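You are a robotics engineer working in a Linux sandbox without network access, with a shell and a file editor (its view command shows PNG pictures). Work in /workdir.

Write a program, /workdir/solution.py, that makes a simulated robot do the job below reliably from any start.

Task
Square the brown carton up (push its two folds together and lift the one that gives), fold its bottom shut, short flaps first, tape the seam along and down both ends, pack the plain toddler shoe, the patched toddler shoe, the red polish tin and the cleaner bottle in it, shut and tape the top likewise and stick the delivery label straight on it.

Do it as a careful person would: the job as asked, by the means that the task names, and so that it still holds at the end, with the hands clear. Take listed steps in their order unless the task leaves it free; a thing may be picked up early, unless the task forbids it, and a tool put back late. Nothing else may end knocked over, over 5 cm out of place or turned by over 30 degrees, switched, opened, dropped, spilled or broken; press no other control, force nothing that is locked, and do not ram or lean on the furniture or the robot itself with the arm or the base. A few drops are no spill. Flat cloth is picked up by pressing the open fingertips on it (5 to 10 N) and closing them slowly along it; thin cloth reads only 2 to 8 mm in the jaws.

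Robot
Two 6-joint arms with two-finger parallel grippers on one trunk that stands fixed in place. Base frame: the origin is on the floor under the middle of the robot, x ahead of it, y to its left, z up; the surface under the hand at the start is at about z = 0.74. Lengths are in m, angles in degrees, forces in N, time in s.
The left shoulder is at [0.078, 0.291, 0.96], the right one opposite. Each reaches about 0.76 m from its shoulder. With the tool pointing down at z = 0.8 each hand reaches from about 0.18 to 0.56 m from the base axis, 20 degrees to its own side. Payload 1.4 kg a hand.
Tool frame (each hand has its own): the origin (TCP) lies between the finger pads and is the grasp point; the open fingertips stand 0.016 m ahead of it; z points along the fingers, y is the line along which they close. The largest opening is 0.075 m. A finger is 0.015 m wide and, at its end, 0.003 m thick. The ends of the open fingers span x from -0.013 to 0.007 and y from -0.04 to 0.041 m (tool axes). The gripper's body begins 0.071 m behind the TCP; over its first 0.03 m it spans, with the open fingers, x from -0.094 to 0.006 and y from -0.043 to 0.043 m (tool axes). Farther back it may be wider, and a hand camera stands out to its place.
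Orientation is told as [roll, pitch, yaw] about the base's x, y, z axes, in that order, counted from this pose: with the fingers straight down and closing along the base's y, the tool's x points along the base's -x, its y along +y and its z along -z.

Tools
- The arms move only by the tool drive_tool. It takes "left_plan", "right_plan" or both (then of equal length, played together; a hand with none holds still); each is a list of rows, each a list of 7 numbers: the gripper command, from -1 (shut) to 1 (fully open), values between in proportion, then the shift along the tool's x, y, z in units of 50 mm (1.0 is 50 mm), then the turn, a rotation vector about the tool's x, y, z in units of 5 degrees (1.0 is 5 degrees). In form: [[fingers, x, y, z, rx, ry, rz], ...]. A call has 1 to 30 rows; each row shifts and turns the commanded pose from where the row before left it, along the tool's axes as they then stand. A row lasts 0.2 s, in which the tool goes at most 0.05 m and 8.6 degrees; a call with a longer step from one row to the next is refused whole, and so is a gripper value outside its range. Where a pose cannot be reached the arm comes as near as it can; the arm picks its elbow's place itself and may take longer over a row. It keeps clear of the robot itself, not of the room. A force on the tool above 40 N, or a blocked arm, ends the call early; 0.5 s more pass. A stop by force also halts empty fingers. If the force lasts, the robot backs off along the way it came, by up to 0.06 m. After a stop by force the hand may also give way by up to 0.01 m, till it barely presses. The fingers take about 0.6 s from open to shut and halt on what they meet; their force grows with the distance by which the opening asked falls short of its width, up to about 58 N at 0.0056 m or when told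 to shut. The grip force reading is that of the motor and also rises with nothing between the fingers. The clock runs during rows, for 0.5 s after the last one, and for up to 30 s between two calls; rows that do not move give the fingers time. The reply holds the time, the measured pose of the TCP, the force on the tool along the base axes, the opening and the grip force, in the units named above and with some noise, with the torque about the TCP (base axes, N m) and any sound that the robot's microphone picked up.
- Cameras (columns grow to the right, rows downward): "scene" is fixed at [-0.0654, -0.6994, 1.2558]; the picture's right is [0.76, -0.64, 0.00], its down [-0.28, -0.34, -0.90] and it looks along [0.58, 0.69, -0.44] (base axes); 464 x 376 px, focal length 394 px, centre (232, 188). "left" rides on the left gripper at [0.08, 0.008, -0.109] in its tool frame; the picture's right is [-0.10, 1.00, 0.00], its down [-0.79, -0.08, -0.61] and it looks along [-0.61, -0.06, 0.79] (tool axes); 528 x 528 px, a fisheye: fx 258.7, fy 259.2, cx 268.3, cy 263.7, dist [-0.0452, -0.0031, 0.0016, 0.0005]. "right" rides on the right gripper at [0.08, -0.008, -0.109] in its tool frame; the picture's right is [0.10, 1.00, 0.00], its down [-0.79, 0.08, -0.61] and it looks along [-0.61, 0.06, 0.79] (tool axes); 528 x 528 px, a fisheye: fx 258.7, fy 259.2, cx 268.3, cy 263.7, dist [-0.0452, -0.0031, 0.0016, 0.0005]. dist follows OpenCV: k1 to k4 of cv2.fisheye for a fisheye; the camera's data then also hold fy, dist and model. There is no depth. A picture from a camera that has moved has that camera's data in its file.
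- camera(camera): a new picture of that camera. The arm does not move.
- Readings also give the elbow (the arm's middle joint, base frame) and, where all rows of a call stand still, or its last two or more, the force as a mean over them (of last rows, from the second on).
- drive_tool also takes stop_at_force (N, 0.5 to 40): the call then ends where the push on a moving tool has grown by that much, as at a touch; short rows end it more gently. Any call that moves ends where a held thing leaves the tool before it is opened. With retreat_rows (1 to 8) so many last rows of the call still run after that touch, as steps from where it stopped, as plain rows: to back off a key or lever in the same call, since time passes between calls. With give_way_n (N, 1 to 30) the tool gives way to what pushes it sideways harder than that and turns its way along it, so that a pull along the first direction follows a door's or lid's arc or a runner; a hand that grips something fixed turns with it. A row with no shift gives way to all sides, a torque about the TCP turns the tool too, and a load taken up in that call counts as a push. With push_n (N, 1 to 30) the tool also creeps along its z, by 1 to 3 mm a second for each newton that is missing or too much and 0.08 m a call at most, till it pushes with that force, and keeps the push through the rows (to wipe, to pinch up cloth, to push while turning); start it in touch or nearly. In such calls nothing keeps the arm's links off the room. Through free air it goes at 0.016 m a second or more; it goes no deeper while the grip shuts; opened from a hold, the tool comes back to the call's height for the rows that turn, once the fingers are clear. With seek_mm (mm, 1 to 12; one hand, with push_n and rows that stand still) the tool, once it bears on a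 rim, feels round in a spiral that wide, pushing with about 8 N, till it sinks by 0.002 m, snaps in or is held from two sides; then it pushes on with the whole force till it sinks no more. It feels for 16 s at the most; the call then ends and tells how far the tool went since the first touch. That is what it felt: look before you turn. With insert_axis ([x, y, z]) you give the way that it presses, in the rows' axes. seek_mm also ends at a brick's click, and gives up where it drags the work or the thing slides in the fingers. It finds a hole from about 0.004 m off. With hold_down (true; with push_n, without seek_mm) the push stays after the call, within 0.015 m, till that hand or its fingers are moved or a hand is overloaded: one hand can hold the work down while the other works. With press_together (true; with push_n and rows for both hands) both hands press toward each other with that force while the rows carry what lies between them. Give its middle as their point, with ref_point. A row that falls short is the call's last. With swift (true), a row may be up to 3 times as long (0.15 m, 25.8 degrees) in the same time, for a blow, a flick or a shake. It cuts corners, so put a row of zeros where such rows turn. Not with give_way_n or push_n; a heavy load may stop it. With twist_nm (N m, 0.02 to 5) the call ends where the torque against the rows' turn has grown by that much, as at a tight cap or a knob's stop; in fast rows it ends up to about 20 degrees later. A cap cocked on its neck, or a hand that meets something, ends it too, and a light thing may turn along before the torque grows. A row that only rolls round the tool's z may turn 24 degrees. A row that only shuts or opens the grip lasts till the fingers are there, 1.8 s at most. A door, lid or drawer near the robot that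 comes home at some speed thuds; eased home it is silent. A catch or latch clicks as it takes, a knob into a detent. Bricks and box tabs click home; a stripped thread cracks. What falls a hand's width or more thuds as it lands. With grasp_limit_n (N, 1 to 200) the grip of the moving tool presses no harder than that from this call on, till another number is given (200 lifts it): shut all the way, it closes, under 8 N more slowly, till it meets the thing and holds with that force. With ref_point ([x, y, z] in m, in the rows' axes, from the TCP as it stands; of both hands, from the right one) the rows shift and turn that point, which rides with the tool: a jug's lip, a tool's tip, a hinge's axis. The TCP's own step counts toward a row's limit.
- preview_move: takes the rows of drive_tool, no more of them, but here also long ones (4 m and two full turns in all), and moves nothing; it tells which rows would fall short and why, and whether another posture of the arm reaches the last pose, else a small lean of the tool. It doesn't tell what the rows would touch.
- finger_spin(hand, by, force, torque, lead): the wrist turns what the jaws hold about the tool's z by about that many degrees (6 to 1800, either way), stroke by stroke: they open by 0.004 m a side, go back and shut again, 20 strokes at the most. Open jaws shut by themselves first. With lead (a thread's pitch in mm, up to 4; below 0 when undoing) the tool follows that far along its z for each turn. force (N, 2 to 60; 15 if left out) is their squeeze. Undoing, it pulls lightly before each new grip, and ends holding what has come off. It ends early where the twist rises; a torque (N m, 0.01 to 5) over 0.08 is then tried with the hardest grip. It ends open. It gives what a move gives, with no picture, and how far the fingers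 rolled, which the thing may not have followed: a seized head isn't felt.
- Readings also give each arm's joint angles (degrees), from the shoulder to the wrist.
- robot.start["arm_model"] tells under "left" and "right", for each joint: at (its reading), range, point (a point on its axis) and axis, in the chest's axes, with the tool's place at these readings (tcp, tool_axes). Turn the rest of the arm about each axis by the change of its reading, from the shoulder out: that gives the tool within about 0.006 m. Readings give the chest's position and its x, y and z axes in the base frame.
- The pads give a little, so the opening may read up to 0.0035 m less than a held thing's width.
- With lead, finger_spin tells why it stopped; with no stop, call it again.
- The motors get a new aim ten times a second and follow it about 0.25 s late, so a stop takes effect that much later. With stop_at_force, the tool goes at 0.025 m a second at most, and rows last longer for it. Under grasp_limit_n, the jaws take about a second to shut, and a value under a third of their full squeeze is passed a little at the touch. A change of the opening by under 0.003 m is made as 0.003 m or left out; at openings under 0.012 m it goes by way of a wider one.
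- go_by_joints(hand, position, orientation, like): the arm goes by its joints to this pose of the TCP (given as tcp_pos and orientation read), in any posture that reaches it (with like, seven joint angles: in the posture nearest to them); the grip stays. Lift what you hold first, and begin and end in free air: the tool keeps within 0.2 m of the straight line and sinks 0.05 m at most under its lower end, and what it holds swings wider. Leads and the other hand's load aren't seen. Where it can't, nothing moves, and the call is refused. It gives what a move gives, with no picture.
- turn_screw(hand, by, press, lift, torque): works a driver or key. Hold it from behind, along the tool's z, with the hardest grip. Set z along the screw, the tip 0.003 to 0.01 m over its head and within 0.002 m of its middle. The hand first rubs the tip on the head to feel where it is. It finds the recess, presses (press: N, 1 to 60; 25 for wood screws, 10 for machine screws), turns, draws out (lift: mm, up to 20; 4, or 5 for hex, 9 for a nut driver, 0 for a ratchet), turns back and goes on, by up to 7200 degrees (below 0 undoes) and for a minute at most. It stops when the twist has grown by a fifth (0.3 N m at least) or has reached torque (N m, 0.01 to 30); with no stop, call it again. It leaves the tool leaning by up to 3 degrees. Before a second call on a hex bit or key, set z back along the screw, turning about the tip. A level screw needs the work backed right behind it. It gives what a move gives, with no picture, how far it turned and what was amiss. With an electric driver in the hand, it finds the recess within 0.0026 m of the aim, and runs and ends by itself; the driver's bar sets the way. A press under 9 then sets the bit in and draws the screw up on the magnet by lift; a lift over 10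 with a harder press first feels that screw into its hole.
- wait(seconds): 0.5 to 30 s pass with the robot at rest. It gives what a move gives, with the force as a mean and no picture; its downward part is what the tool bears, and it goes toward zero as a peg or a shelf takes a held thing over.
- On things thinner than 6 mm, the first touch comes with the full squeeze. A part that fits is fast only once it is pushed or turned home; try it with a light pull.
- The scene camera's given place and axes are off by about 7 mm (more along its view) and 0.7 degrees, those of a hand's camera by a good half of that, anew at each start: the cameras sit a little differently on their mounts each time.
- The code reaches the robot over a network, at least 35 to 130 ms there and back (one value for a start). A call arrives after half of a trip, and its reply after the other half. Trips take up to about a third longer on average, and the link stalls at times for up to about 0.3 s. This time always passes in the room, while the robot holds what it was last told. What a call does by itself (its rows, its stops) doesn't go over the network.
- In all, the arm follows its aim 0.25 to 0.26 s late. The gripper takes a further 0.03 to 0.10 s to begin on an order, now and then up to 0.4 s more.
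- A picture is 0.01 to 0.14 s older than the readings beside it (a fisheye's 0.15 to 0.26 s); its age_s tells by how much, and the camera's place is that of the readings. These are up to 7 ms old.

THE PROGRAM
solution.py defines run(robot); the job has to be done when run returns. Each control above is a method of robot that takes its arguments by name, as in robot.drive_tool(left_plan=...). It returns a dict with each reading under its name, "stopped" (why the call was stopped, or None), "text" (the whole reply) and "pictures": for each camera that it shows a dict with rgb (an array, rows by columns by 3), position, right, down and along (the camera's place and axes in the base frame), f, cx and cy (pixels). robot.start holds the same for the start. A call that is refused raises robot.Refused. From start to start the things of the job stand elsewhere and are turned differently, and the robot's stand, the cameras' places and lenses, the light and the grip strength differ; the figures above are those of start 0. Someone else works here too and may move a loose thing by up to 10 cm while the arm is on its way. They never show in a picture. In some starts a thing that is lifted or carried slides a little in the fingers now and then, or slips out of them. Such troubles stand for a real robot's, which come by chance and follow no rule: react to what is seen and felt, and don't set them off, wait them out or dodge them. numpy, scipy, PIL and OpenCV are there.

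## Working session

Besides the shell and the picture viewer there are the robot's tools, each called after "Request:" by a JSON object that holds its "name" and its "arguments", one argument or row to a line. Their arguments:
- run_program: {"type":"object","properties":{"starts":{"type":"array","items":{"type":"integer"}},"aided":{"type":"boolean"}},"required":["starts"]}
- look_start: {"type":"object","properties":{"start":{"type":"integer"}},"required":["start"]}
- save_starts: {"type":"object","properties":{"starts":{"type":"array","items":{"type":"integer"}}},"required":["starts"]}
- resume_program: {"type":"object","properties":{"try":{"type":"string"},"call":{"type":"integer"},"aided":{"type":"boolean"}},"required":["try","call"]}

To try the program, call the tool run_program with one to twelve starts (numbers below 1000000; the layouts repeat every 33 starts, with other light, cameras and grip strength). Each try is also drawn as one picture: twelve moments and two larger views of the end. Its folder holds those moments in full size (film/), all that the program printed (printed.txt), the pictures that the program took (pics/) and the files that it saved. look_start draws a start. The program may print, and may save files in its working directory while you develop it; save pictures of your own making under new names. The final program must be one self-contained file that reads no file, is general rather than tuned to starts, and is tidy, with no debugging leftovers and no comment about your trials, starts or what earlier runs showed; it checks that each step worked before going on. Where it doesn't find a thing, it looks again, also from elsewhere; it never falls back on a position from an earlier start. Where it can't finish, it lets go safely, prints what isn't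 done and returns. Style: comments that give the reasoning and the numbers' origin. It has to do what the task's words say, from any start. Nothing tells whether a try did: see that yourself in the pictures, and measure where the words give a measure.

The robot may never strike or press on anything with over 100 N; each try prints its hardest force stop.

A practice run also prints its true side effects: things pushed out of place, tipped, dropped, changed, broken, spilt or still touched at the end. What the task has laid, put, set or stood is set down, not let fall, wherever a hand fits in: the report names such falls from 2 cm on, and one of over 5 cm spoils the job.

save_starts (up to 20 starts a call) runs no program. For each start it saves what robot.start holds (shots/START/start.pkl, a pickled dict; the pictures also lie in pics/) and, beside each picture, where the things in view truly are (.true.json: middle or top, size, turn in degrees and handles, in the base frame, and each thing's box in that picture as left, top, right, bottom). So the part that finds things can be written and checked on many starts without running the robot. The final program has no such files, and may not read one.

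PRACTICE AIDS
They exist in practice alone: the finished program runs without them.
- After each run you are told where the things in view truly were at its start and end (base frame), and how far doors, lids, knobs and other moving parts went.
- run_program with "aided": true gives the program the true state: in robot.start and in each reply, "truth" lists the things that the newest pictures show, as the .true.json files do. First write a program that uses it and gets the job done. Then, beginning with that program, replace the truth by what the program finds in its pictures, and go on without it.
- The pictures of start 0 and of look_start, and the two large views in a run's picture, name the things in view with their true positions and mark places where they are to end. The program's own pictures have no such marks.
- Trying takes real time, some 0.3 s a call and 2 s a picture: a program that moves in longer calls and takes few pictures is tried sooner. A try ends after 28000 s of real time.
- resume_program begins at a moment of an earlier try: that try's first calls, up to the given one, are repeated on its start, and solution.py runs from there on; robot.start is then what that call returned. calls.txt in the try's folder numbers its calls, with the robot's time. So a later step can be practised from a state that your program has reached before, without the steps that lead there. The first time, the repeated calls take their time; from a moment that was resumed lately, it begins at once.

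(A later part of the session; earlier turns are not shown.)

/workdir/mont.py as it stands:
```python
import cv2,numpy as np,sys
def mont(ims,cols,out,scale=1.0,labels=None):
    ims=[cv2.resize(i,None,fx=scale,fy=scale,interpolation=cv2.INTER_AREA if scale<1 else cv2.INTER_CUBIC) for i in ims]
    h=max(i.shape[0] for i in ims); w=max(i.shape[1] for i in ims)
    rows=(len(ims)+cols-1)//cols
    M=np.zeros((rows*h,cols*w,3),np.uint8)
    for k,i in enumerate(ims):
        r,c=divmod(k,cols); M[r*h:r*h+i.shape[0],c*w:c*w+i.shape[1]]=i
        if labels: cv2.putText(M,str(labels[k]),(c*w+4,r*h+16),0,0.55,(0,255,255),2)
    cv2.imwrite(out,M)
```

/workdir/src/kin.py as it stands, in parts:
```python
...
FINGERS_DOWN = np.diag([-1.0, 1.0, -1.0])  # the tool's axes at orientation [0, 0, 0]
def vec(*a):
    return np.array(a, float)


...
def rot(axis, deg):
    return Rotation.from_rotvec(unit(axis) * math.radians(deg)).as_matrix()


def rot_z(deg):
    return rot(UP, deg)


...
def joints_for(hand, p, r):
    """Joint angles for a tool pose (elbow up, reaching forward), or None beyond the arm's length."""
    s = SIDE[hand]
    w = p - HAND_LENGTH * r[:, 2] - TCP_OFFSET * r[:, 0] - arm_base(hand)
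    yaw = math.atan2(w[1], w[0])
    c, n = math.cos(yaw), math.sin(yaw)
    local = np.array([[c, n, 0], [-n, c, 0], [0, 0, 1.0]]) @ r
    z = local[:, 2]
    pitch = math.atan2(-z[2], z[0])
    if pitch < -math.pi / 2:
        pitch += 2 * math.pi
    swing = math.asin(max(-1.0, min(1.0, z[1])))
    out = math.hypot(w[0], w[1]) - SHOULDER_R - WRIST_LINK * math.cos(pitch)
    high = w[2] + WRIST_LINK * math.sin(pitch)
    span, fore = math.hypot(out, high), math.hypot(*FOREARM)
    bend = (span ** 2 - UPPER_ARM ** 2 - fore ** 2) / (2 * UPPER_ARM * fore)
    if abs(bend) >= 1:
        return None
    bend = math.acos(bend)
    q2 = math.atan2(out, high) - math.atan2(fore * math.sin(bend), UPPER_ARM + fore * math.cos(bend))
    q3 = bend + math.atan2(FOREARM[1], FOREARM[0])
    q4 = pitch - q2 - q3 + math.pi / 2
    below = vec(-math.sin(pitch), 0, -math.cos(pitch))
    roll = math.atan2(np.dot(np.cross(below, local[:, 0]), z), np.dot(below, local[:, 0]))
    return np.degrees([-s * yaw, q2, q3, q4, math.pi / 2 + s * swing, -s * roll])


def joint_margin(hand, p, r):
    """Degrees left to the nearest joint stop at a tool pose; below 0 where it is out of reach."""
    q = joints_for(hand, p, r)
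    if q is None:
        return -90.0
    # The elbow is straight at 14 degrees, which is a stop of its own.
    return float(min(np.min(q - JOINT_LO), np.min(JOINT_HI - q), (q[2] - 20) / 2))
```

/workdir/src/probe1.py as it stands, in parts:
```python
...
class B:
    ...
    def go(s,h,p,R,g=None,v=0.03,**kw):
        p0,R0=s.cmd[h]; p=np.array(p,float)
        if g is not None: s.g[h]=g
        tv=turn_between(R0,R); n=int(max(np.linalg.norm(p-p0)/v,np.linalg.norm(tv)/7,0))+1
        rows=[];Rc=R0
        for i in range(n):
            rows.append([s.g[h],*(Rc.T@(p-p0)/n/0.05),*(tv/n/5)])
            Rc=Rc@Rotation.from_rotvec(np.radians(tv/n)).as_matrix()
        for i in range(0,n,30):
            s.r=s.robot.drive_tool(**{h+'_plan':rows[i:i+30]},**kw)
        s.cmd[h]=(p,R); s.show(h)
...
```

View /workdir/runs/004_start0/film.png

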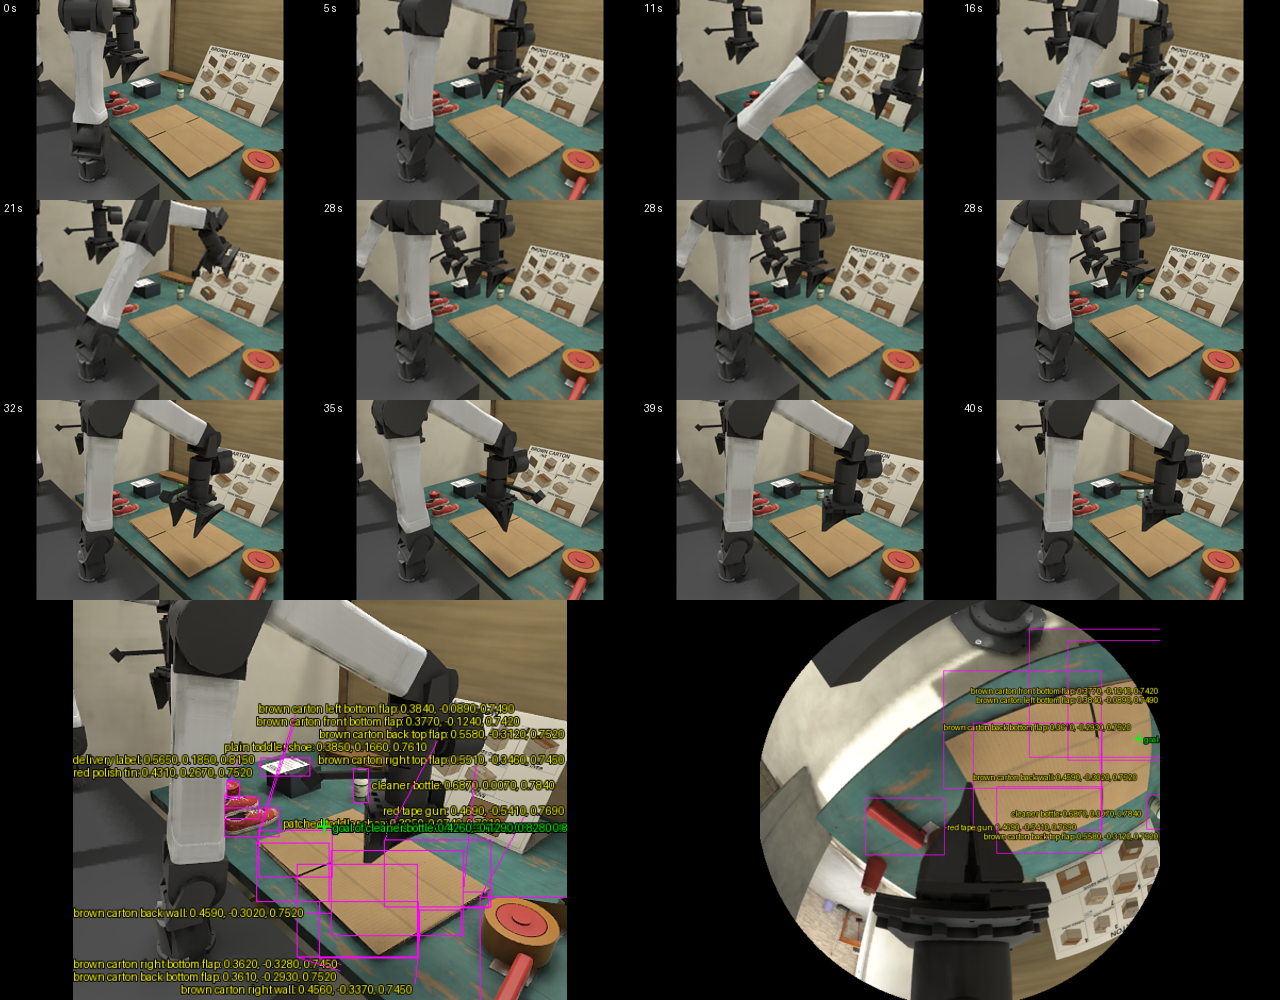

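```bash
cd /workdir; python3 -c "
from mont import *
d='runs/004_start0/pics/'
mont([cv2.imread(d+f) for f in ['015_right.png','017_right.png']],2,'v/m1.png',1.8)
mont([cv2.rotate(cv2.imread(d+f),cv2.ROTATE_180) for f in ['023_right.png','026_right.png']],2,'v/m2.png',1.8)
"
```

```text
(no output)
```

View /workdir/v/m1.png

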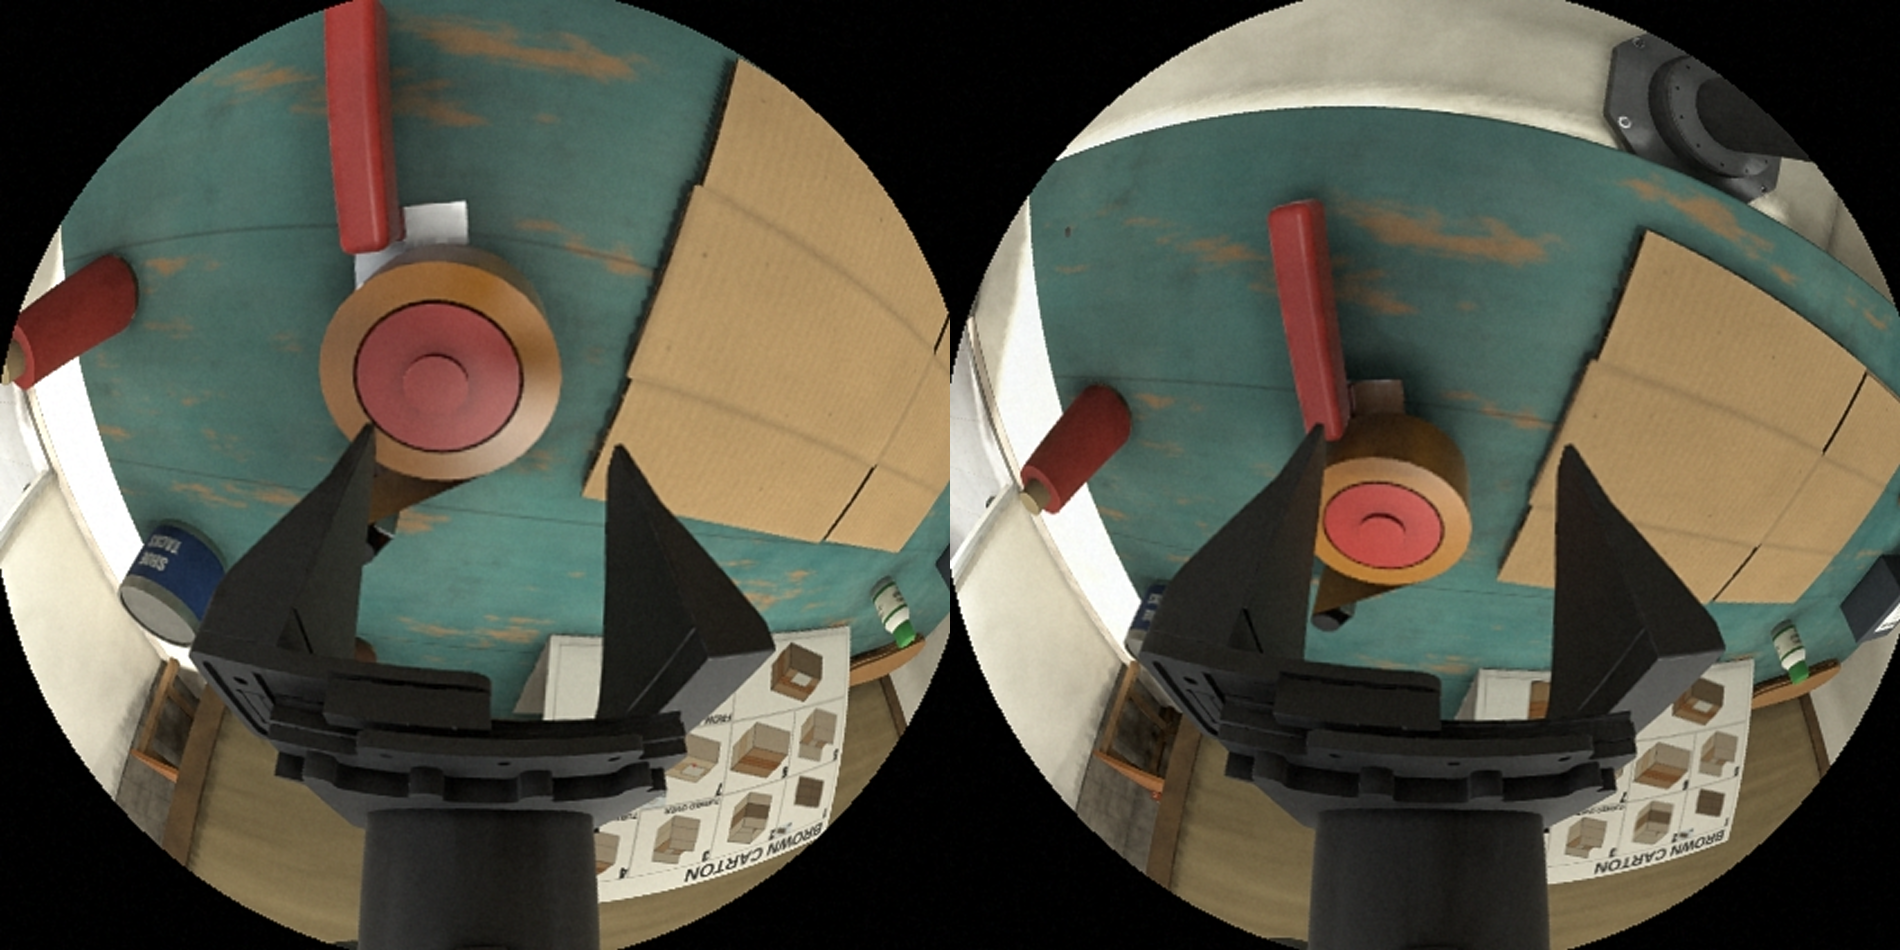

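View /workdir/v/m2.png

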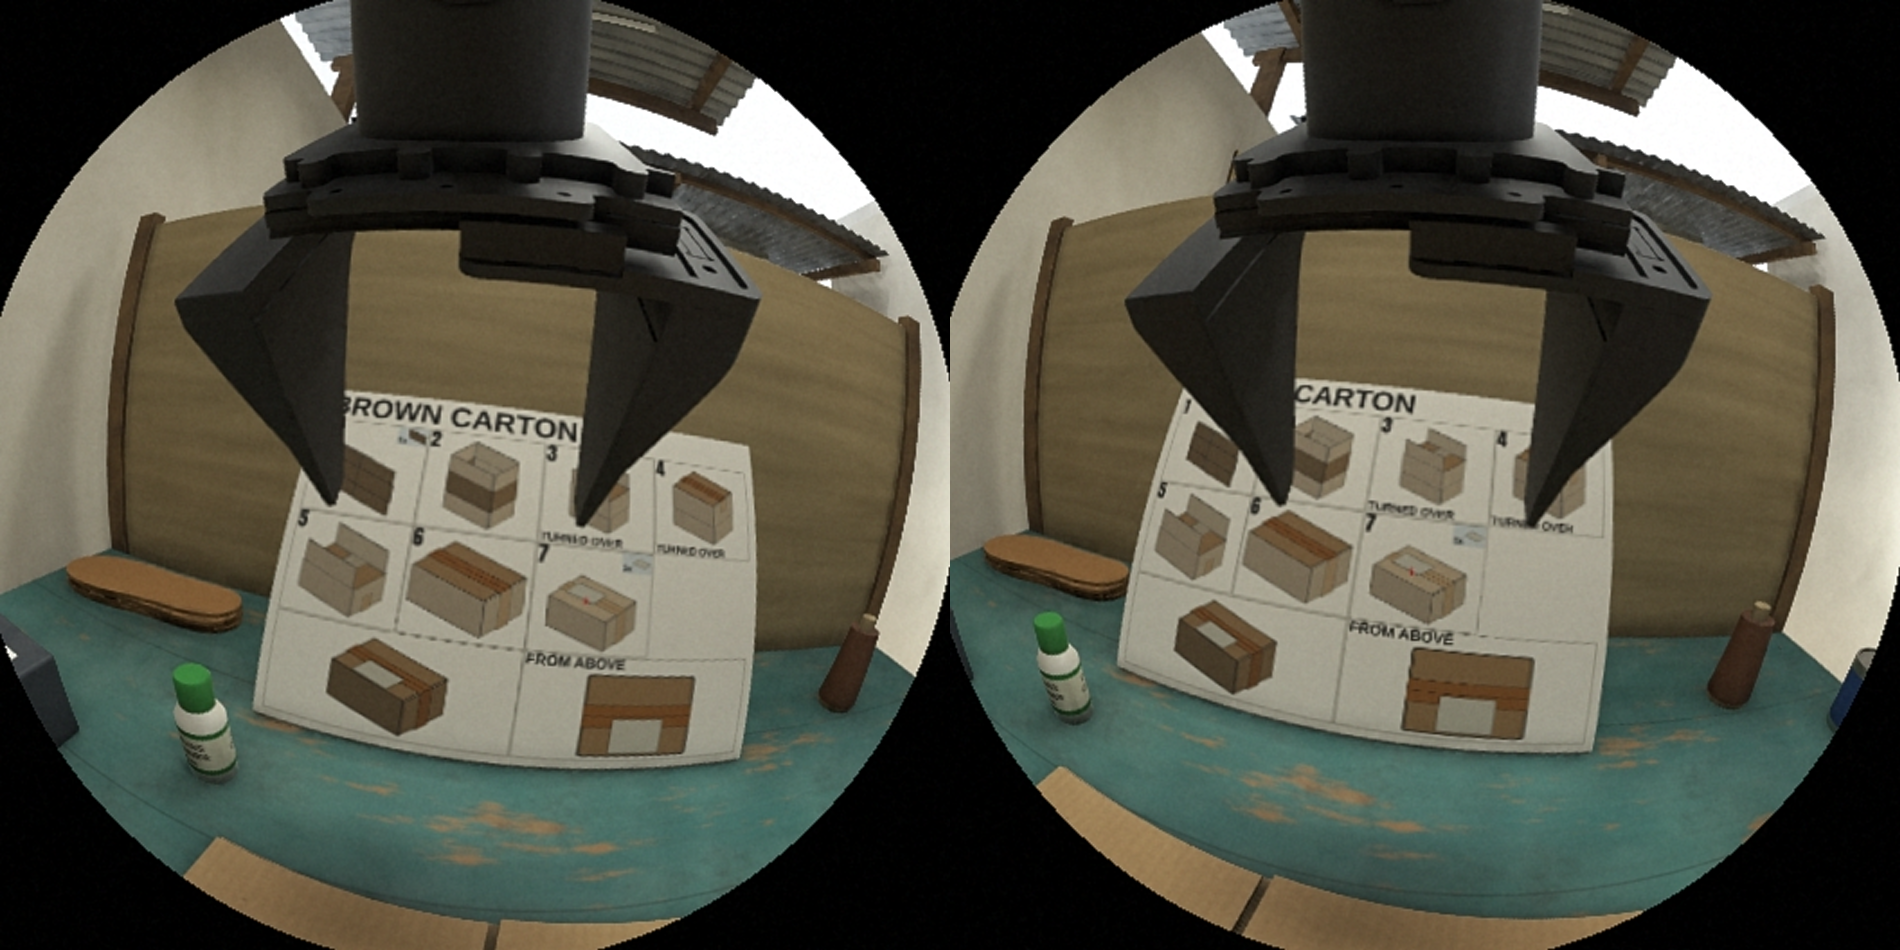

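```bash
cd /workdir; sed -i 's/    q4 = pitch - q2 - q3 + math.pi \/ 2/    q4 = (pitch - q2 - q3 + 1.5 * math.pi) % (2 * math.pi) - math.pi/' src/kin.py
python3 - <<'E'
s=open('src/probe1.py').read()
open('src/probe_base.py','w').write(s[:s.index('def run')].replace("        p0,R0=s.cmd[h]; p=np.array(p,float)\n","        p0,R0=s.cmd[h]; p=np.array(p,float)\n        assert joint_margin(h,p,R)>0,(p,joints_for(h,p,R))\n"))
E
cat > src/probe2.py <<'E'
def run(robot):
    b=B(robot)
    D=FINGERS_DOWN
    def cam(h='right'):
        r=robot.camera(camera=h)
        for t in r.get('truth',[]) if isinstance(r.get('truth'),list) else r['truth']['things']:
            if 'gun' in t['name'] or 'tape' in t['name']: print(t)
    b.go('right',[0.40,-0.4,0.95],D,g=1)
    b.go('right',[0.63,-0.54,0.87],rot([0,1,0],-25)@D); cam()
    b.go('right',[0.66,-0.54,0.84],rot([0,1,0],-25)@D); cam()
    b.go('right',[0.60,-0.47,0.86],rot_z(-70)@rot([0,1,0],-20)@D); cam()
    b.go('right',[0.55,-0.56,0.85],rot([0,1,0],-15)@D); cam()
    b.go('right',[0.50,-0.56,0.85],rot_z(90)@D); cam()
    b.go('right',[0.42,-0.54,0.86],D); cam()
    b.go('right',[0.39,-0.555,0.775],D); cam()
    b.go('right',[0.39,-0.555,0.775],D,g=-1); cam()
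    b.go('right',[0.39,-0.555,0.95],D); cam(); cam('scene')
    b.go('right',[0.25,-0.45,0.97],D); cam('scene')
    b.go('right',[0.25,-0.45,0.97],rot_z(-90)@D); cam('scene')
    b.go('right',[0.25,-0.4,0.97],D); 
    b.go('right',[0.28,-0.14,0.9],rot_z(60)@D); cam('scene')
    b.go('left',[0.36,0.2,0.9],rot_z(-90)@rot([0,1,0],-30)@D); cam('left')
    b.go('right',[0.39,-0.555,0.95],D)
    b.go('right',[0.39,-0.555,0.777],D)
    b.go('right',[0.39,-0.555,0.777],D,g=1); cam()
E
cat src/kin.py src/probe_base.py src/probe2.py > solution.py
python3 - <<'E'
import sys;sys.path.insert(0,'src')
from kin import *
D=FINGERS_DOWN
for p,R in [([0.63,-0.54,0.87],rot([0,1,0],-25)@D),([0.66,-0.54,0.84],rot([0,1,0],-25)@D),([0.60,-0.47,0.86],rot_z(-70)@rot([0,1,0],-20)@D),([0.55,-0.56,0.85],rot([0,1,0],-15)@D),([0.50,-0.56,0.85],rot_z(90)@D),([0.42,-0.54,0.86],D),([0.39,-0.555,0.775],D),([0.39,-0.555,0.95],D),([0.25,-0.45,0.97],rot_z(-90)@D),([0.25,-0.45,0.97],D),([0.28,-0.14,0.9],rot_z(60)@D)]:
    print(p,joint_margin('right',np.array(p),R),joints_for('right',np.array(p),R))
print(joint_margin('left',vec(0.36,0.2,0.9),rot_z(-90)@rot([0,1,0],-30)@D))
E
```

```text
[0.63, -0.54, 0.87] -90.0 None
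[0.66, -0.54, 0.84] -90.0 None
[0.6, -0.47, 0.86] -90.0 None
[0.55, -0.56, 0.85] -90.0 None
[0.5, -0.56, 0.85] 1.8531587644191063 [ -26.14684124   55.87674815   51.93004048   72.19321138   90.
 -116.14684124]
[0.42, -0.54, 0.86] 19.121482367399068 [-30.71282772  49.16766292  61.95381945  68.87851763  90.
 -30.71282772]
[0.39, -0.555, 0.775] 29.22681918883527 [-34.28687698  51.19640355  78.45363838  50.34995807  90.
 -34.28687698]
[0.39, -0.555, 0.95] 2.4701533973705097 [-34.28687698  44.10236489  50.36778851  85.5298466   90.
 -34.28687698]
[0.25, -0.45, 0.97] 14.874198232785432 [-4.55968095e+01 -7.03001280e-02  1.06944498e+02  7.31258018e+01
  9.00000000e+01  4.44031905e+01]
[0.25, -0.45, 0.97] 14.858324287142878 [-32.66091272   1.31926404 105.53906025  73.14167571  90.
 -32.66091272]
[0.28, -0.14, 0.9] 29.852455117071045 [ 39.30431162  11.57591964 110.27653547  58.14754488  90.
 -20.69568838]
36.55904183563389
```

```bash
cd /workdir; cat > src/probe2.py <<'E'
def run(robot):
    b=B(robot)
    D=FINGERS_DOWN
    def cam(h='right'):
        r=robot.camera(camera=h)
        for t in r.get('truth',[]) if isinstance(r.get('truth'),list) else r['truth']['things']:
            if 'gun' in t['name'] or 'tape' in t['name']: print(t)
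    b.go('right',[0.40,-0.4,0.95],D,g=1)
    b.go('right',[0.57,-0.44,0.85],rot_z(-60)@rot([0,1,0],-20)@D); cam()
    b.go('right',[0.50,-0.54,0.86],rot_z(70)@D); cam()
    b.go('right',[0.42,-0.54,0.86],D); cam()
    b.go('right',[0.39,-0.56,0.82],D); cam()
    b.go('right',[0.39,-0.56,0.775],D); cam()
    b.go('right',[0.39,-0.56,0.775],D,g=-1); print(b.r['text']); cam()
    b.go('right',[0.39,-0.56,0.9],D); cam(); cam('scene')
    b.go('right',[0.25,-0.45,0.95],D); cam('scene')
    b.go('right',[0.25,-0.45,0.95],rot_z(-90)@D); cam('scene')
    b.go('right',[0.25,-0.4,0.95],D); 
    b.go('left',[0.33,0.3,0.95],rot_z(-90)@D)
    b.go('right',[0.28,-0.14,0.85],rot_z(80)@D); cam('scene')
    b.go('left',[0.33,0.08,0.94],rot_z(-90)@D); cam('left')
    b.go('left',[0.33,0.03,0.92],rot_z(-90)@D); cam('left')
    b.go('left',[0.33,0.15,0.92],rot_z(-90)@rot([0,1,0],-40)@D); cam('left')
    b.go('left',[0.36,0.12,0.86],rot_z(-90)@rot([0,1,0],-40)@D); cam('left')
    b.go('left',[0.33,0.3,0.95],rot_z(-90)@D)
    b.go('right',[0.39,-0.56,0.9],D)
    b.go('right',[0.39,-0.56,0.777],D)
    b.go('right',[0.39,-0.56,0.777],D,g=1); cam()
E
cat src/kin.py src/probe_base.py src/probe2.py > solution.py
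cat > dry.py <<'E'
# dry-run of a probe against a fake robot (checks reach only)
import pickle,sys,numpy as np
class Fake:
    Refused=Exception
    def __init__(s): s.start=pickle.load(open('shots/0/start.pkl','rb')); s.start['truth']=[]
    def __getattr__(s,n): return lambda **k: s.start
ns={}; exec(open('solution.py').read(),ns)
import io,contextlib
with contextlib.redirect_stdout(io.StringIO()): ns['run'](Fake())
print('dry ok')
E
python3 dry.py
```

```text
dry ok
```

Request:
{"name": "run_program", "arguments": {
  "starts": [0],
  "aided": true
}}

```text
start 0: the program ran to its end; ended at 47 s after 37 calls; force stops 0; side effects: none; picture: runs/005_start0/film.png
truly, at the start (base frame, m): plain toddler shoe middle [0.385, 0.166, 0.761], turned -88.0 degrees; brown carton inside top [0.426, -0.129, 0.828], turned -95.0 degrees; patched toddler shoe middle [0.385, 0.074, 0.761], turned -91.0 degrees; red polish tin middle [0.431, 0.267, 0.752], turned 167.0 degrees; cleaner bottle middle [0.687, 0.007, 0.784], turned 69.0 degrees; delivery label middle [0.565, 0.185, 0.815], turned -90.0 degrees; brown carton left bottom flap middle [0.384, -0.089, 0.749], turned to 0.0 degrees (shut 90.0, open 0.0); brown carton front bottom flap middle [0.377, -0.124, 0.742], turned to 0.0 degrees (shut 90.0, open 0.0); brown carton left wall middle [0.479, -0.098, 0.749], turned to 2.0 degrees (shut 90.0, open 0.0); brown carton back bottom flap middle [0.361, -0.293, 0.752], turned to 0.0 degrees (shut 90.0, open 0.0); brown carton right bottom flap middle [0.362, -0.328, 0.745], turned to -0.0 degrees (shut 90.0, open 0.0); label feeder middle [0.591, 0.185, 0.777], turned -90.0 degrees; brown carton back wall middle [0.459, -0.302, 0.752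], turned to 178.0 degrees (shut 90.0, open 0.0); brown carton left top flap middle [0.573, -0.107, 0.749], turned to 0.0 degrees (shut 90.0, open 0.0); brown carton right wall middle [0.456, -0.337, 0.745], turned to 2.0 degrees (shut 90.0, open 0.0); brown carton front top flap middle [0.574, -0.142, 0.742], turned to 0.0 degrees (shut 90.0, open 0.0)
truly, at the end (base frame, m): brown carton middle [0.475, -0.133, 0.742], turned -95.0 degrees; plain toddler shoe middle [0.385, 0.166, 0.761], turned -88.0 degrees; brown carton inside top [0.426, -0.129, 0.828], turned -95.0 degrees; patched toddler shoe middle [0.385, 0.074, 0.761], turned -91.0 degrees; red polish tin middle [0.431, 0.267, 0.752], turned 167.0 degrees; cleaner bottle middle [0.687, 0.007, 0.784], turned 69.0 degrees; delivery label middle [0.565, 0.185, 0.815], turned -90.0 degrees; red tape gun middle [0.47, -0.535, 0.769], turned 2.0 degrees; cone of thread middle [0.475, -0.76, 0.796], turned -90.0 degrees; brown carton right wall middle [0.456, -0.337, 0.745], turned to 2.0 degrees (shut 90.0, open 0.0); brown carton right bottom flap middle [0.362, -0.328, 0.745], turned to -0.0 degrees (shut 90.0, open 0.0); brown carton back wall middle [0.459, -0.302, 0.752], turned to 178.0 degrees (shut 90.0, open 0.0); brown carton right top flap middle [0.551, -0.346, 0.745], turned to -0.0 degrees (shut 90.0, open 0.0); brown carton back bottom flap middle [0.361, -0.293, 0.752], turned to 0.0 degrees (shut 90.0, open 0.0); brown carton back top flap middle [0.558, -0.312, 0.752], turned to 0.0 degrees (shut 90.0, open 0.0); label feeder middle [0.591, 0.185, 0.777], turned -90.0 degrees
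truly, parts that move: brown carton left bottom flap turns from 90 (shut) to 0 (open) degrees: 0 at the start, 0 to 0 on the way, 0 at the end; brown carton front bottom flap turns from 90 (shut) to 0 (open) degrees: 0 at the start, 0 to 0 on the way, 0 at the end; brown carton left wall turns from 90 (shut) to 0 (open) degrees: 2 at the start, 2 to 2 on the way, 2 at the end; brown carton back bottom flap turns from 90 (shut) to 0 (open) degrees: 0 at the start, 0 to 0 on the way, 0 at the end; brown carton right bottom flap turns from 90 (shut) to 0 (open) degrees: -0 at the start, -0 to -0 on the way, -0 at the end; brown carton back wall turns from 90 (shut) to 0 (open) degrees: 178 at the start, 178 to 178 on the way, 178 at the end; brown carton left top flap turns from 90 (shut) to 0 (open) degrees: 0 at the start, 0 to 0 on the way, 0 at the end; brown carton right wall turns from 90 (shut) to 0 (open) degrees: 2 at the start, 2 to 2 on the way, 2 at the end
, 0.125, 0.058], 'yaw': -87.0, 'tilt': 3, 'foot_top_z': [0.907, 0.975], 'handles': [[0.247, -0.426, 0.941]]}
right t 26.2 cmd [ 0.25 -0.4   0.95] err [-3.3  0.6 -1.4] [-0.0037  1.4     0.3   ] F [3.5, -1.8, -2.6] None [] margin 19
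left t 29.4 cmd [0.33 0.3  0.95] err [-0.6  0.5  0. ] [ 0.4002  0.0993 -0.2003] F [1.9, -1.8, 1.8] None [] margin 19
right t 32.3 cmd [ 0.28 -0.14  0.85] err [-3.5 -0.4  0.6] [0.0952 1.1004 0.499 ] F [-3.4, -3.0, -3.6] None [] margin 42
{'name': 'red tape gun', 'centre': [0.275, -0.065, 0.843], 'size': [0.307, 0.125, 0.058], 'yaw': 82.0, 'tilt': 1, 'foot_top_z': [0.81, 0.876], 'handles': [[0.279, -0.16, 0.845]]}
left t 34.5 cmd [0.33 0.08 0.94] err [-2.1  6.4  1.7] [ 0.2013 -0.4995  0.3009] F [-3.4, 2.5, -0.9] None [] margin 17
{'name': 'red tape gun', 'centre': [0.276, -0.065, 0.843], 'size': [0.307, 0.125, 0.058], 'yaw': 82.0, 'tilt': 1, 'foot_top_z': [0.81, 0.876], 'handles': [[0.279, -0.16, 0.845]]}
left t 35.4 cmd [0.33 0.03 0.92] err [-1.9 56.3 21.7] [ 0.2013 -0.4995  0.3009] F [-2.8, 1.9, -0.8] None [] margin 17
{'name': 'red tape gun', 'centre': [0.276, -0.065, 0.843], 'size': [0.307, 0.125, 0.058], 'yaw': 82.0, 'tilt': 1, 'foot_top_z': [0.81, 0.876], 'handles': [[0.279, -0.16, 0.845]]}
left t 37.2 cmd [0.33 0.15 0.92] err [-0.2 56.2 21.6] [-0.228   0.4001 -0.1533] F [0.5, -0.9, 0.5] None [] margin 42
{'name': 'red tape gun', 'centre': [0.276, -0.065, 0.843], 'size': [0.307, 0.125, 0.058], 'yaw': 82.0, 'tilt': 1, 'foot_top_z': [0.81, 0.876], 'handles': [[0.279, -0.16, 0.845]]}
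left t 38.4 cmd [0.36 0.12 0.86] err [-2.1 55.7 22.6] [-0.107  -0.1006  0.2294] F [-1.4, 0.4, 1.1] None [] margin 51
{'name': 'red tape gun', 'centre': [0.276, -0.065, 0.843], 'size': [0.307, 0.125, 0.058], 'yaw': 82.0, 'tilt': 1, 'foot_top_z': [0.81, 0.876], 'handles': [[0.279, -0.16, 0.845]]}
left t 40.5 cmd [0.33 0.3  0.95] err [-2.2 56.2 19.8] [-0.0002 -0.1    -0.2   ] F [-2.6, 0.1, -3.0] None [] margin 19
right t 44.1 cmd [ 0.39 -0.56  0.9 ] err [-4.1  0.7 -2.4] [ 0.4038  1.0986 -0.4038] F [-7.2, 4.3, -5.8] None [] margin 14
right t 45.7 cmd [ 0.39  -0.56   0.777] err [-0.5 -0.2 -0.6] [ 0.5013  0.4987 -0.3022] F [-5.0, 2.7, -0.4] None [] margin 29
right t 46.8 cmd [ 0.39  -0.56   0.777] err [ 0.3  1.1 -1.4] [ 0.1001  0.0999 -0.1001] F [-3.9, 2.7, 0.2] None [] margin 29
{'name': 'red tape gun', 'centre': [0.47, -0.535, 0.769], 'size': [0.307, 0.125, 0.058], 'yaw': 2.0, 'tilt': 0, 'foot_top_z': [0.74, 0.798], 'handles': [[0.378, -0.555, 0.769]]}
```

```bash
cd /workdir; ls runs/005_start0/pics/*.png | xargs -n1 basename | tr '\n' ' '; head -48 runs/005_start0/printed.txt | grep -v '^left_'; python3 -c "
from mont import *
import glob
fs=sorted(glob.glob('runs/005_start0/pics/*.png'))[3:]
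mont([cv2.imread(f) for f in fs],4,'v/m1.png',0.9,[f.split('/')[-1] for f in fs])
"
```

```text
000_left.png 000_right.png 000_scene.png 004_right.png 006_right.png 009_right.png 011_right.png 013_right.png 015_right.png 017_right.png 018_scene.png 020_scene.png 022_scene.png 027_scene.png 029_left.png 031_left.png 033_left.png 036_left.png 042_right.png right t 3.0 cmd [ 0.4  -0.4   0.95] err [-0.7  0.6  2. ] [ 0.3009 -0.4995  0.2013] F [-4.8, 2.0, -1.2] None [] margin 12
right t 5.3 cmd [ 0.57 -0.44  0.85] err [-0.3 -1.5  0.5] [-0.5033 -0.299  -0.2827] F [-9.7, 2.5, -0.7] None [] margin 12
{'name': 'red tape gun', 'centre': [0.469, -0.541, 0.769], 'size': [0.307, 0.125, 0.058], 'yaw': 10.0, 'tilt': 0, 'foot_top_z': [0.74, 0.798], 'handles': [[0.38, -0.574, 0.769]]}
right t 10.0 cmd [ 0.5  -0.54  0.86] err [ 0.2  0.7 -1.5] [-0.0998 -0.1002  0.1999] F [-6.2, 2.8, -0.1] None [] margin 12
{'name': 'red tape gun', 'centre': [0.469, -0.541, 0.769], 'size': [0.307, 0.125, 0.058], 'yaw': 10.0, 'tilt': 0, 'foot_top_z': [0.74, 0.798], 'handles': [[0.38, -0.574, 0.769]]}
right t 12.8 cmd [ 0.42 -0.54  0.86] err [-0.5  1.1 -2.1] [-0.1992  0.3005 -0.2995] F [5.3, -3.2, 0.2] None [] margin 19
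{'name': 'red tape gun', 'centre': [0.469, -0.541, 0.769], 'size': [0.307, 0.125, 0.058], 'yaw': 10.0, 'tilt': 0, 'foot_top_z': [0.74, 0.798], 'handles': [[0.38, -0.574, 0.769]]}
right t 13.8 cmd [ 0.39 -0.56  0.82] err [-1.7  1.8  0.5] [-0.2003  0.1997  0.2003] F [5.5, -4.0, -0.8] None [] margin 27
{'name': 'red tape gun', 'centre': [0.469, -0.541, 0.769], 'size': [0.307, 0.125, 0.058], 'yaw': 10.0, 'tilt': 0, 'foot_top_z': [0.74, 0.798], 'handles': [[0.38, -0.574, 0.769]]}
right t 14.8 cmd [ 0.39  -0.56   0.775] err [-1.1  1.2  1.1] [ 0.1002 -0.0998  0.2001] F [0.6, -0.8, 1.6] None [] margin 29
{'name': 'red tape gun', 'centre': [0.469, -0.541, 0.769], 'size': [0.307, 0.125, 0.058], 'yaw': 10.0, 'tilt': 0, 'foot_top_z': [0.74, 0.798], 'handles': [[0.38, -0.574, 0.769]]}
right t 16.1 cmd [ 0.39  -0.56   0.775] err [-2.4 -0.8  0.5] [ 0.2002  0.1998 -0.1003] F [-3.1, 3.7, 1.5] None [] margin 29
clock: 16.1
right_tcp_pos: [0.3876, -0.5608, 0.7755]
right_orientation: [-0.2, 0.2, 0.1]
right_ft_force: [-3.1, 3.7, 1.5]
right_mean force: [-2.49, 1.37, 1.33]
right_ft_torque: [-0.22, -0.1, 0.07]
right_opening: 0.0218
right_grasp_force: 57.3
right_joint angles: [-34.9, 51.5, 0.0, 77.9, 50.7, 90.3, -35.0]
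right_elbow: [0.2461, -0.43, 1.1251]
right joints allow a turn about the tool's z of: [160.0, -80.0]
chest position: [-0.0001, 0.0, 0.96]
chest axes: [[1.0, 0.0, 0.0], [0.0, 1.0, 0.0], [0.0, 0.0, 1.0]]
{'name': 'red tape gun', 'centre': [0.47, -0.533, 0.769], 'size': [0.307, 0.125, 0.058], 'yaw': 2.0, 'tilt': 0, 'foot_top_z': [0.74, 0.798], 'handles': [[0.377, -0.555, 0.769]]}
right t 17.7 cmd [ 0.39 -0.56  0.9 ] err [-2.4  0.6 -1.8] [ 0.0009  1.     -0.1   ] F [-4.5, 2.6, -6.0] None [] margin 14
{'name': 'red tape gun', 'centre': [0.469, -0.534, 0.889], 'size': [0.307, 0.125, 0.058], 'yaw': 2.0, 'tilt': 1, 'foot_top_z': [0.857, 0.921], 'handles': [[0.376, -0.555, 0.891]]}
{'name': 'red tape gun', 'centre': [0.469, -0.534, 0.889], 'size': [0.307, 0.125, 0.058], 'yaw': 2.0, 'tilt': 1, 'foot_top_z': [0.857, 0.921], 'handles': [[0.376, -0.555, 0.891]]}
right t 19.8 cmd [ 0.25 -0.45  0.95] err [-1.8  1.3 -0.8] [ 0.0029  1.1    -0.3   ] F [3.3, -3.2, -2.5] None [] margin 19
{'name': 'red tape gun', 'centre': [0.328, -0.425, 0.941], 'size': [0.307, 0.125, 0.058], 'yaw': 2.0, 'tilt': 1, 'foot_top_z': [0.909, 0.973], 'handles': [[0.235, -0.446, 0.943]]}
right t 23.0 cmd [ 0.25 -0.45  0.95] err [-1.7  3.9 -0.9] [ 0.7043  0.9969 -0.5061] F [3.0, -2.9, -3.6] None [] margin 19
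{'name': 'red tape gun', 'centre': [0.269, -0.518, 0.941], 'size': [0.307, 0.125, 0.058], 'yaw': -87.0, 'tilt': 3, 'foot_top_z': [0.907, 0.975], 'handles': [[0.247, -0.426, 0.941]]}
right t 26.2 cmd [ 0.25 -0.4   0.95] err [-3.3  0.6 -1.4] [-0.0037  1.4     0.3   ] F [3.5, -1.8, -2.6] None [] margin 19
left t 29.4 cmd [0.33 0.3  0.95] err [-0.6  0.5  0. ] [ 0.4002  0.0993 -0.2003] F [1.9, -1.8, 1.8] None [] margin 19
right t 32.3 cmd [ 0.28 -0.14  0.85] err [-3.5 -0.4  0.6] [0.0952 1.1004 0.499 ] F [-3.4, -3.0, -3.6] None [] margin 42
{'name': 'red tape gun', 'centre': [0.275, -0.065, 0.843], 'size': [0.307, 0.125, 0.058], 'yaw': 82.0, 'tilt': 1, 'foot_top_z': [0.81, 0.876], 'handles': [[0.279, -0.16, 0.845]]}
left t 34.5 cmd [0.33 0.08 0.94] err [-2.1  6.4  1.7] [ 0.2013 -0.4995  0.3009] F [-3.4, 2.5, -0.9] None [] margin 17
{'name': 'red tape gun', 'centre': [0.276, -0.065, 0.843], 'size': [0.307, 0.125, 0.058], 'yaw': 82.0, 'tilt': 1, 'foot_top_z': [0.81, 0.876], 'handles': [[0.279, -0.16, 0.845]]}
```

View /workdir/v/m1.png

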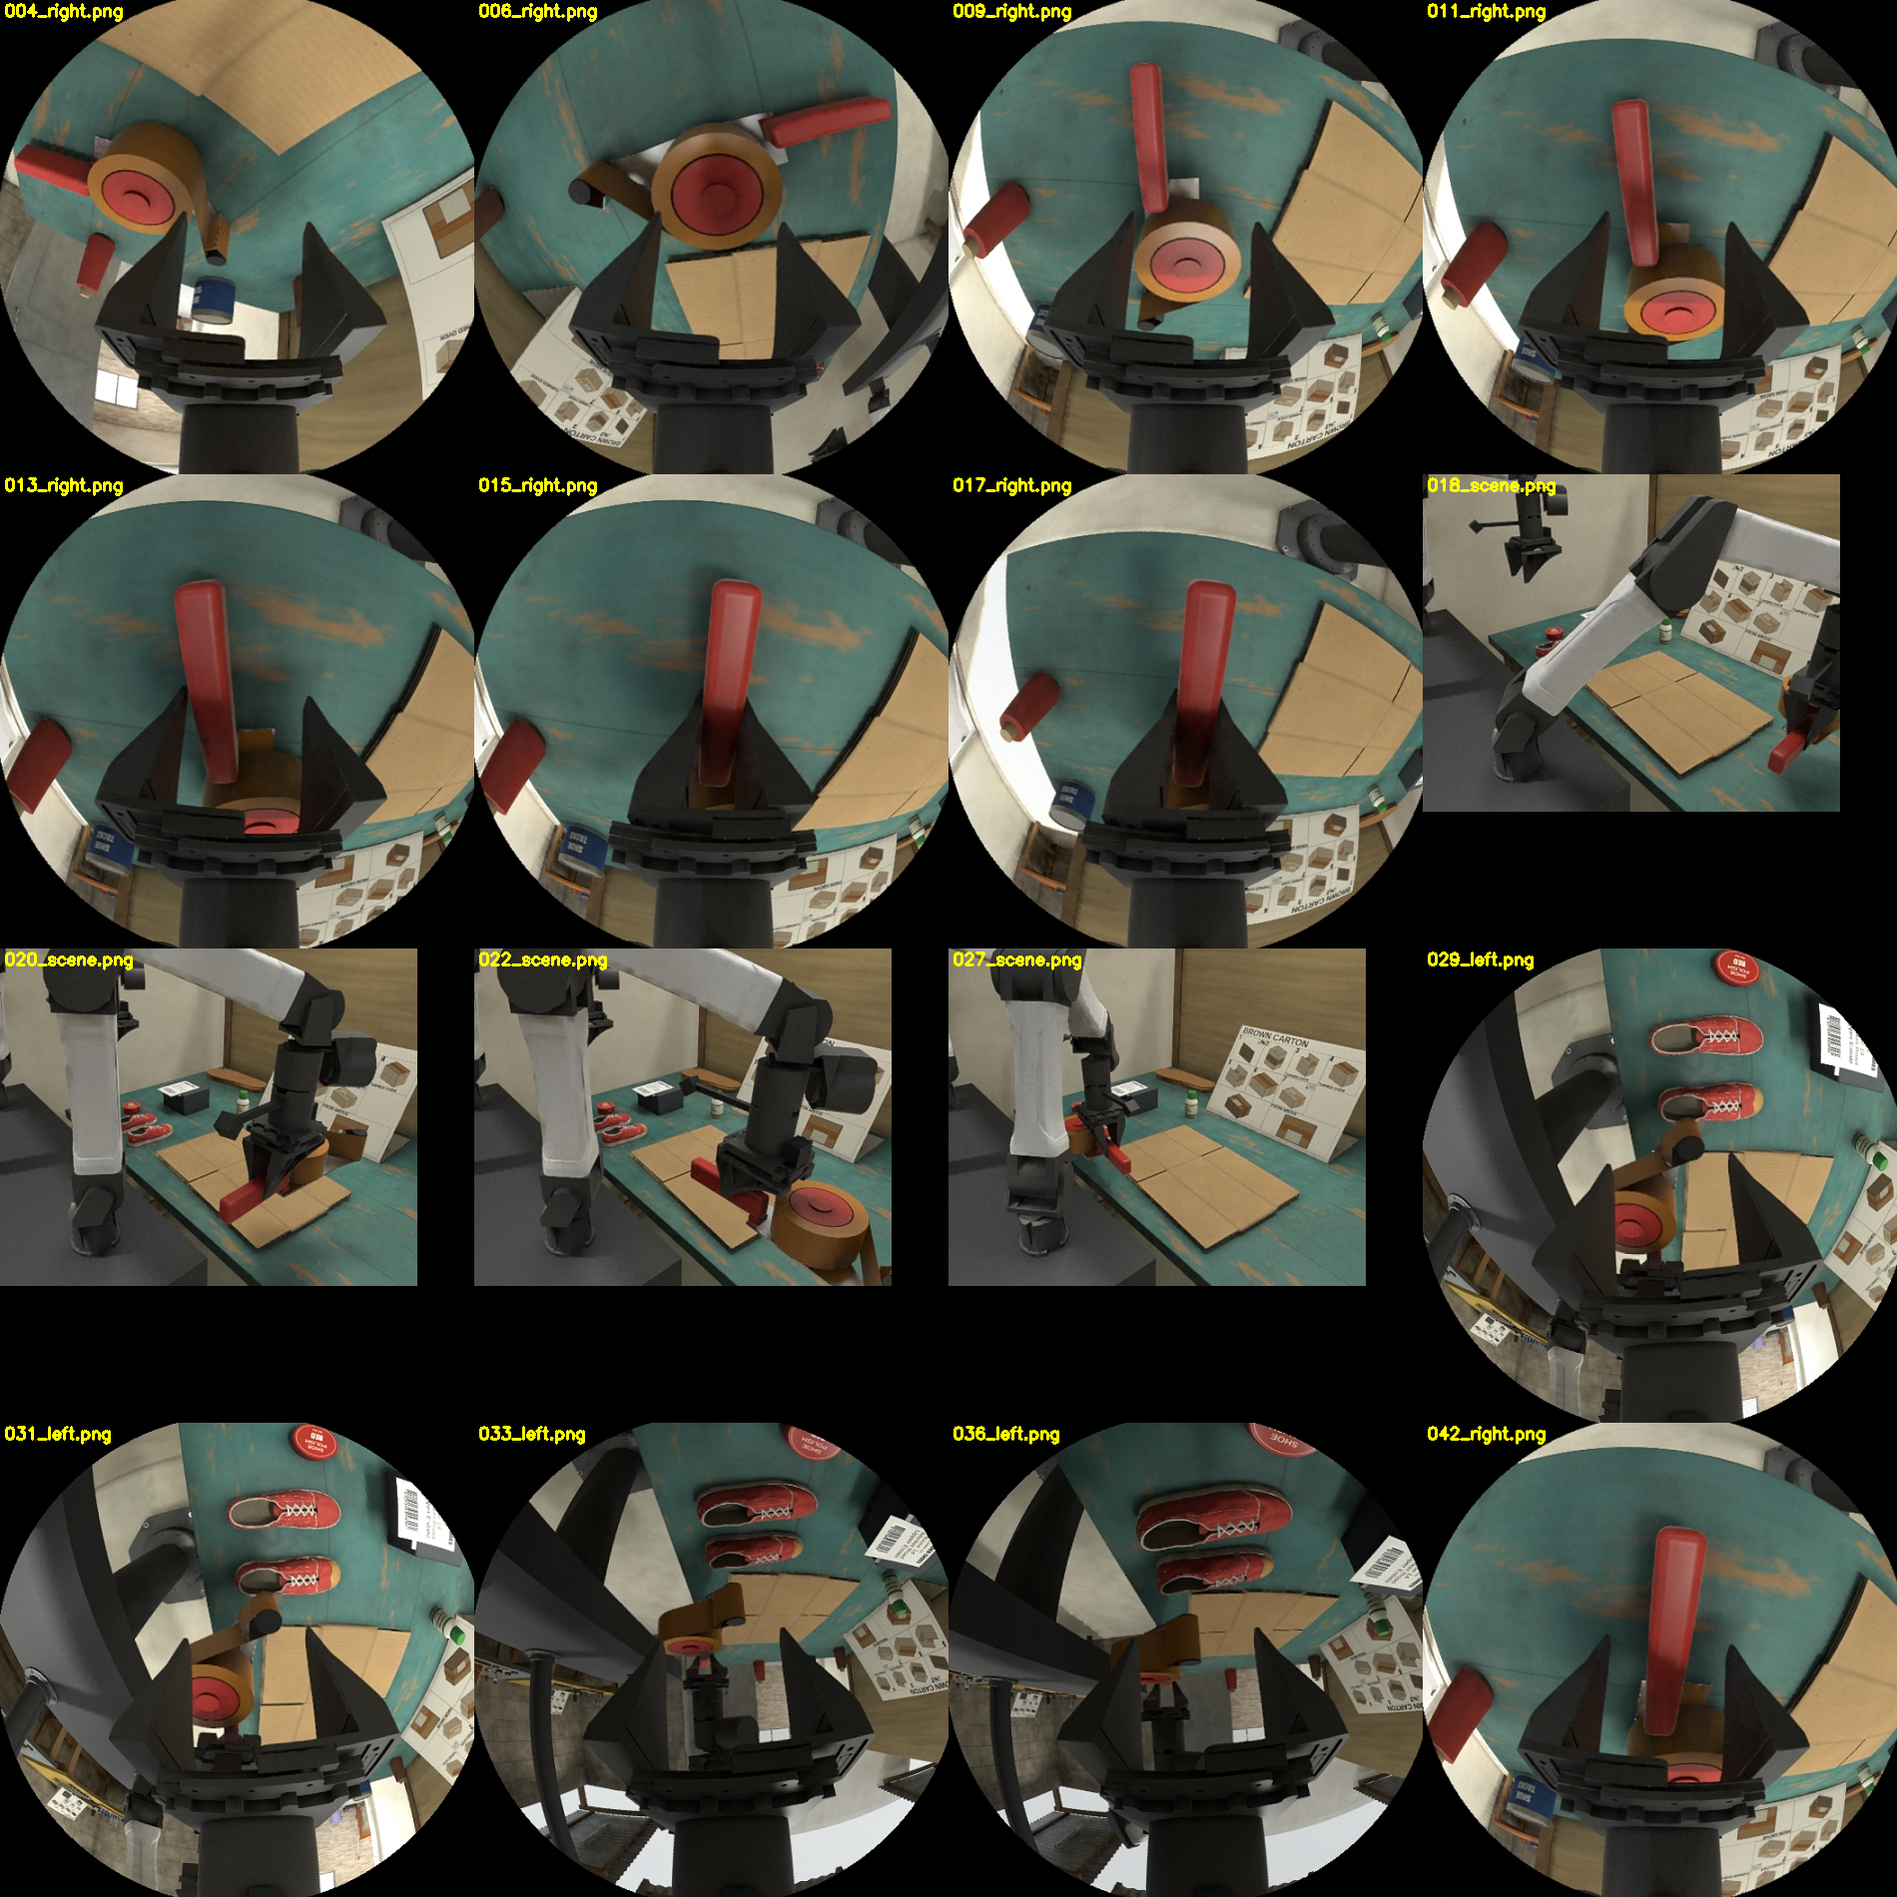

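```bash
cd /workdir; python3 -c "
from mont import *
d='runs/005_start0/pics/'
def c(f,x,y,r=55): 
    im=cv2.imread(d+f)[y-r:y+r,x-r:x+r].astype(float)/255
    return (im**0.65*255).astype('uint8')
mont([c('006_right.png',135,212),c('004_right.png',238,262),c('029_left.png',280,228),c('033_left.png',262,205),c('036_left.png',235,240),c('020_scene.png',380,212)],3,'v/m1.png',5)
"
```

```text
(no output)
```

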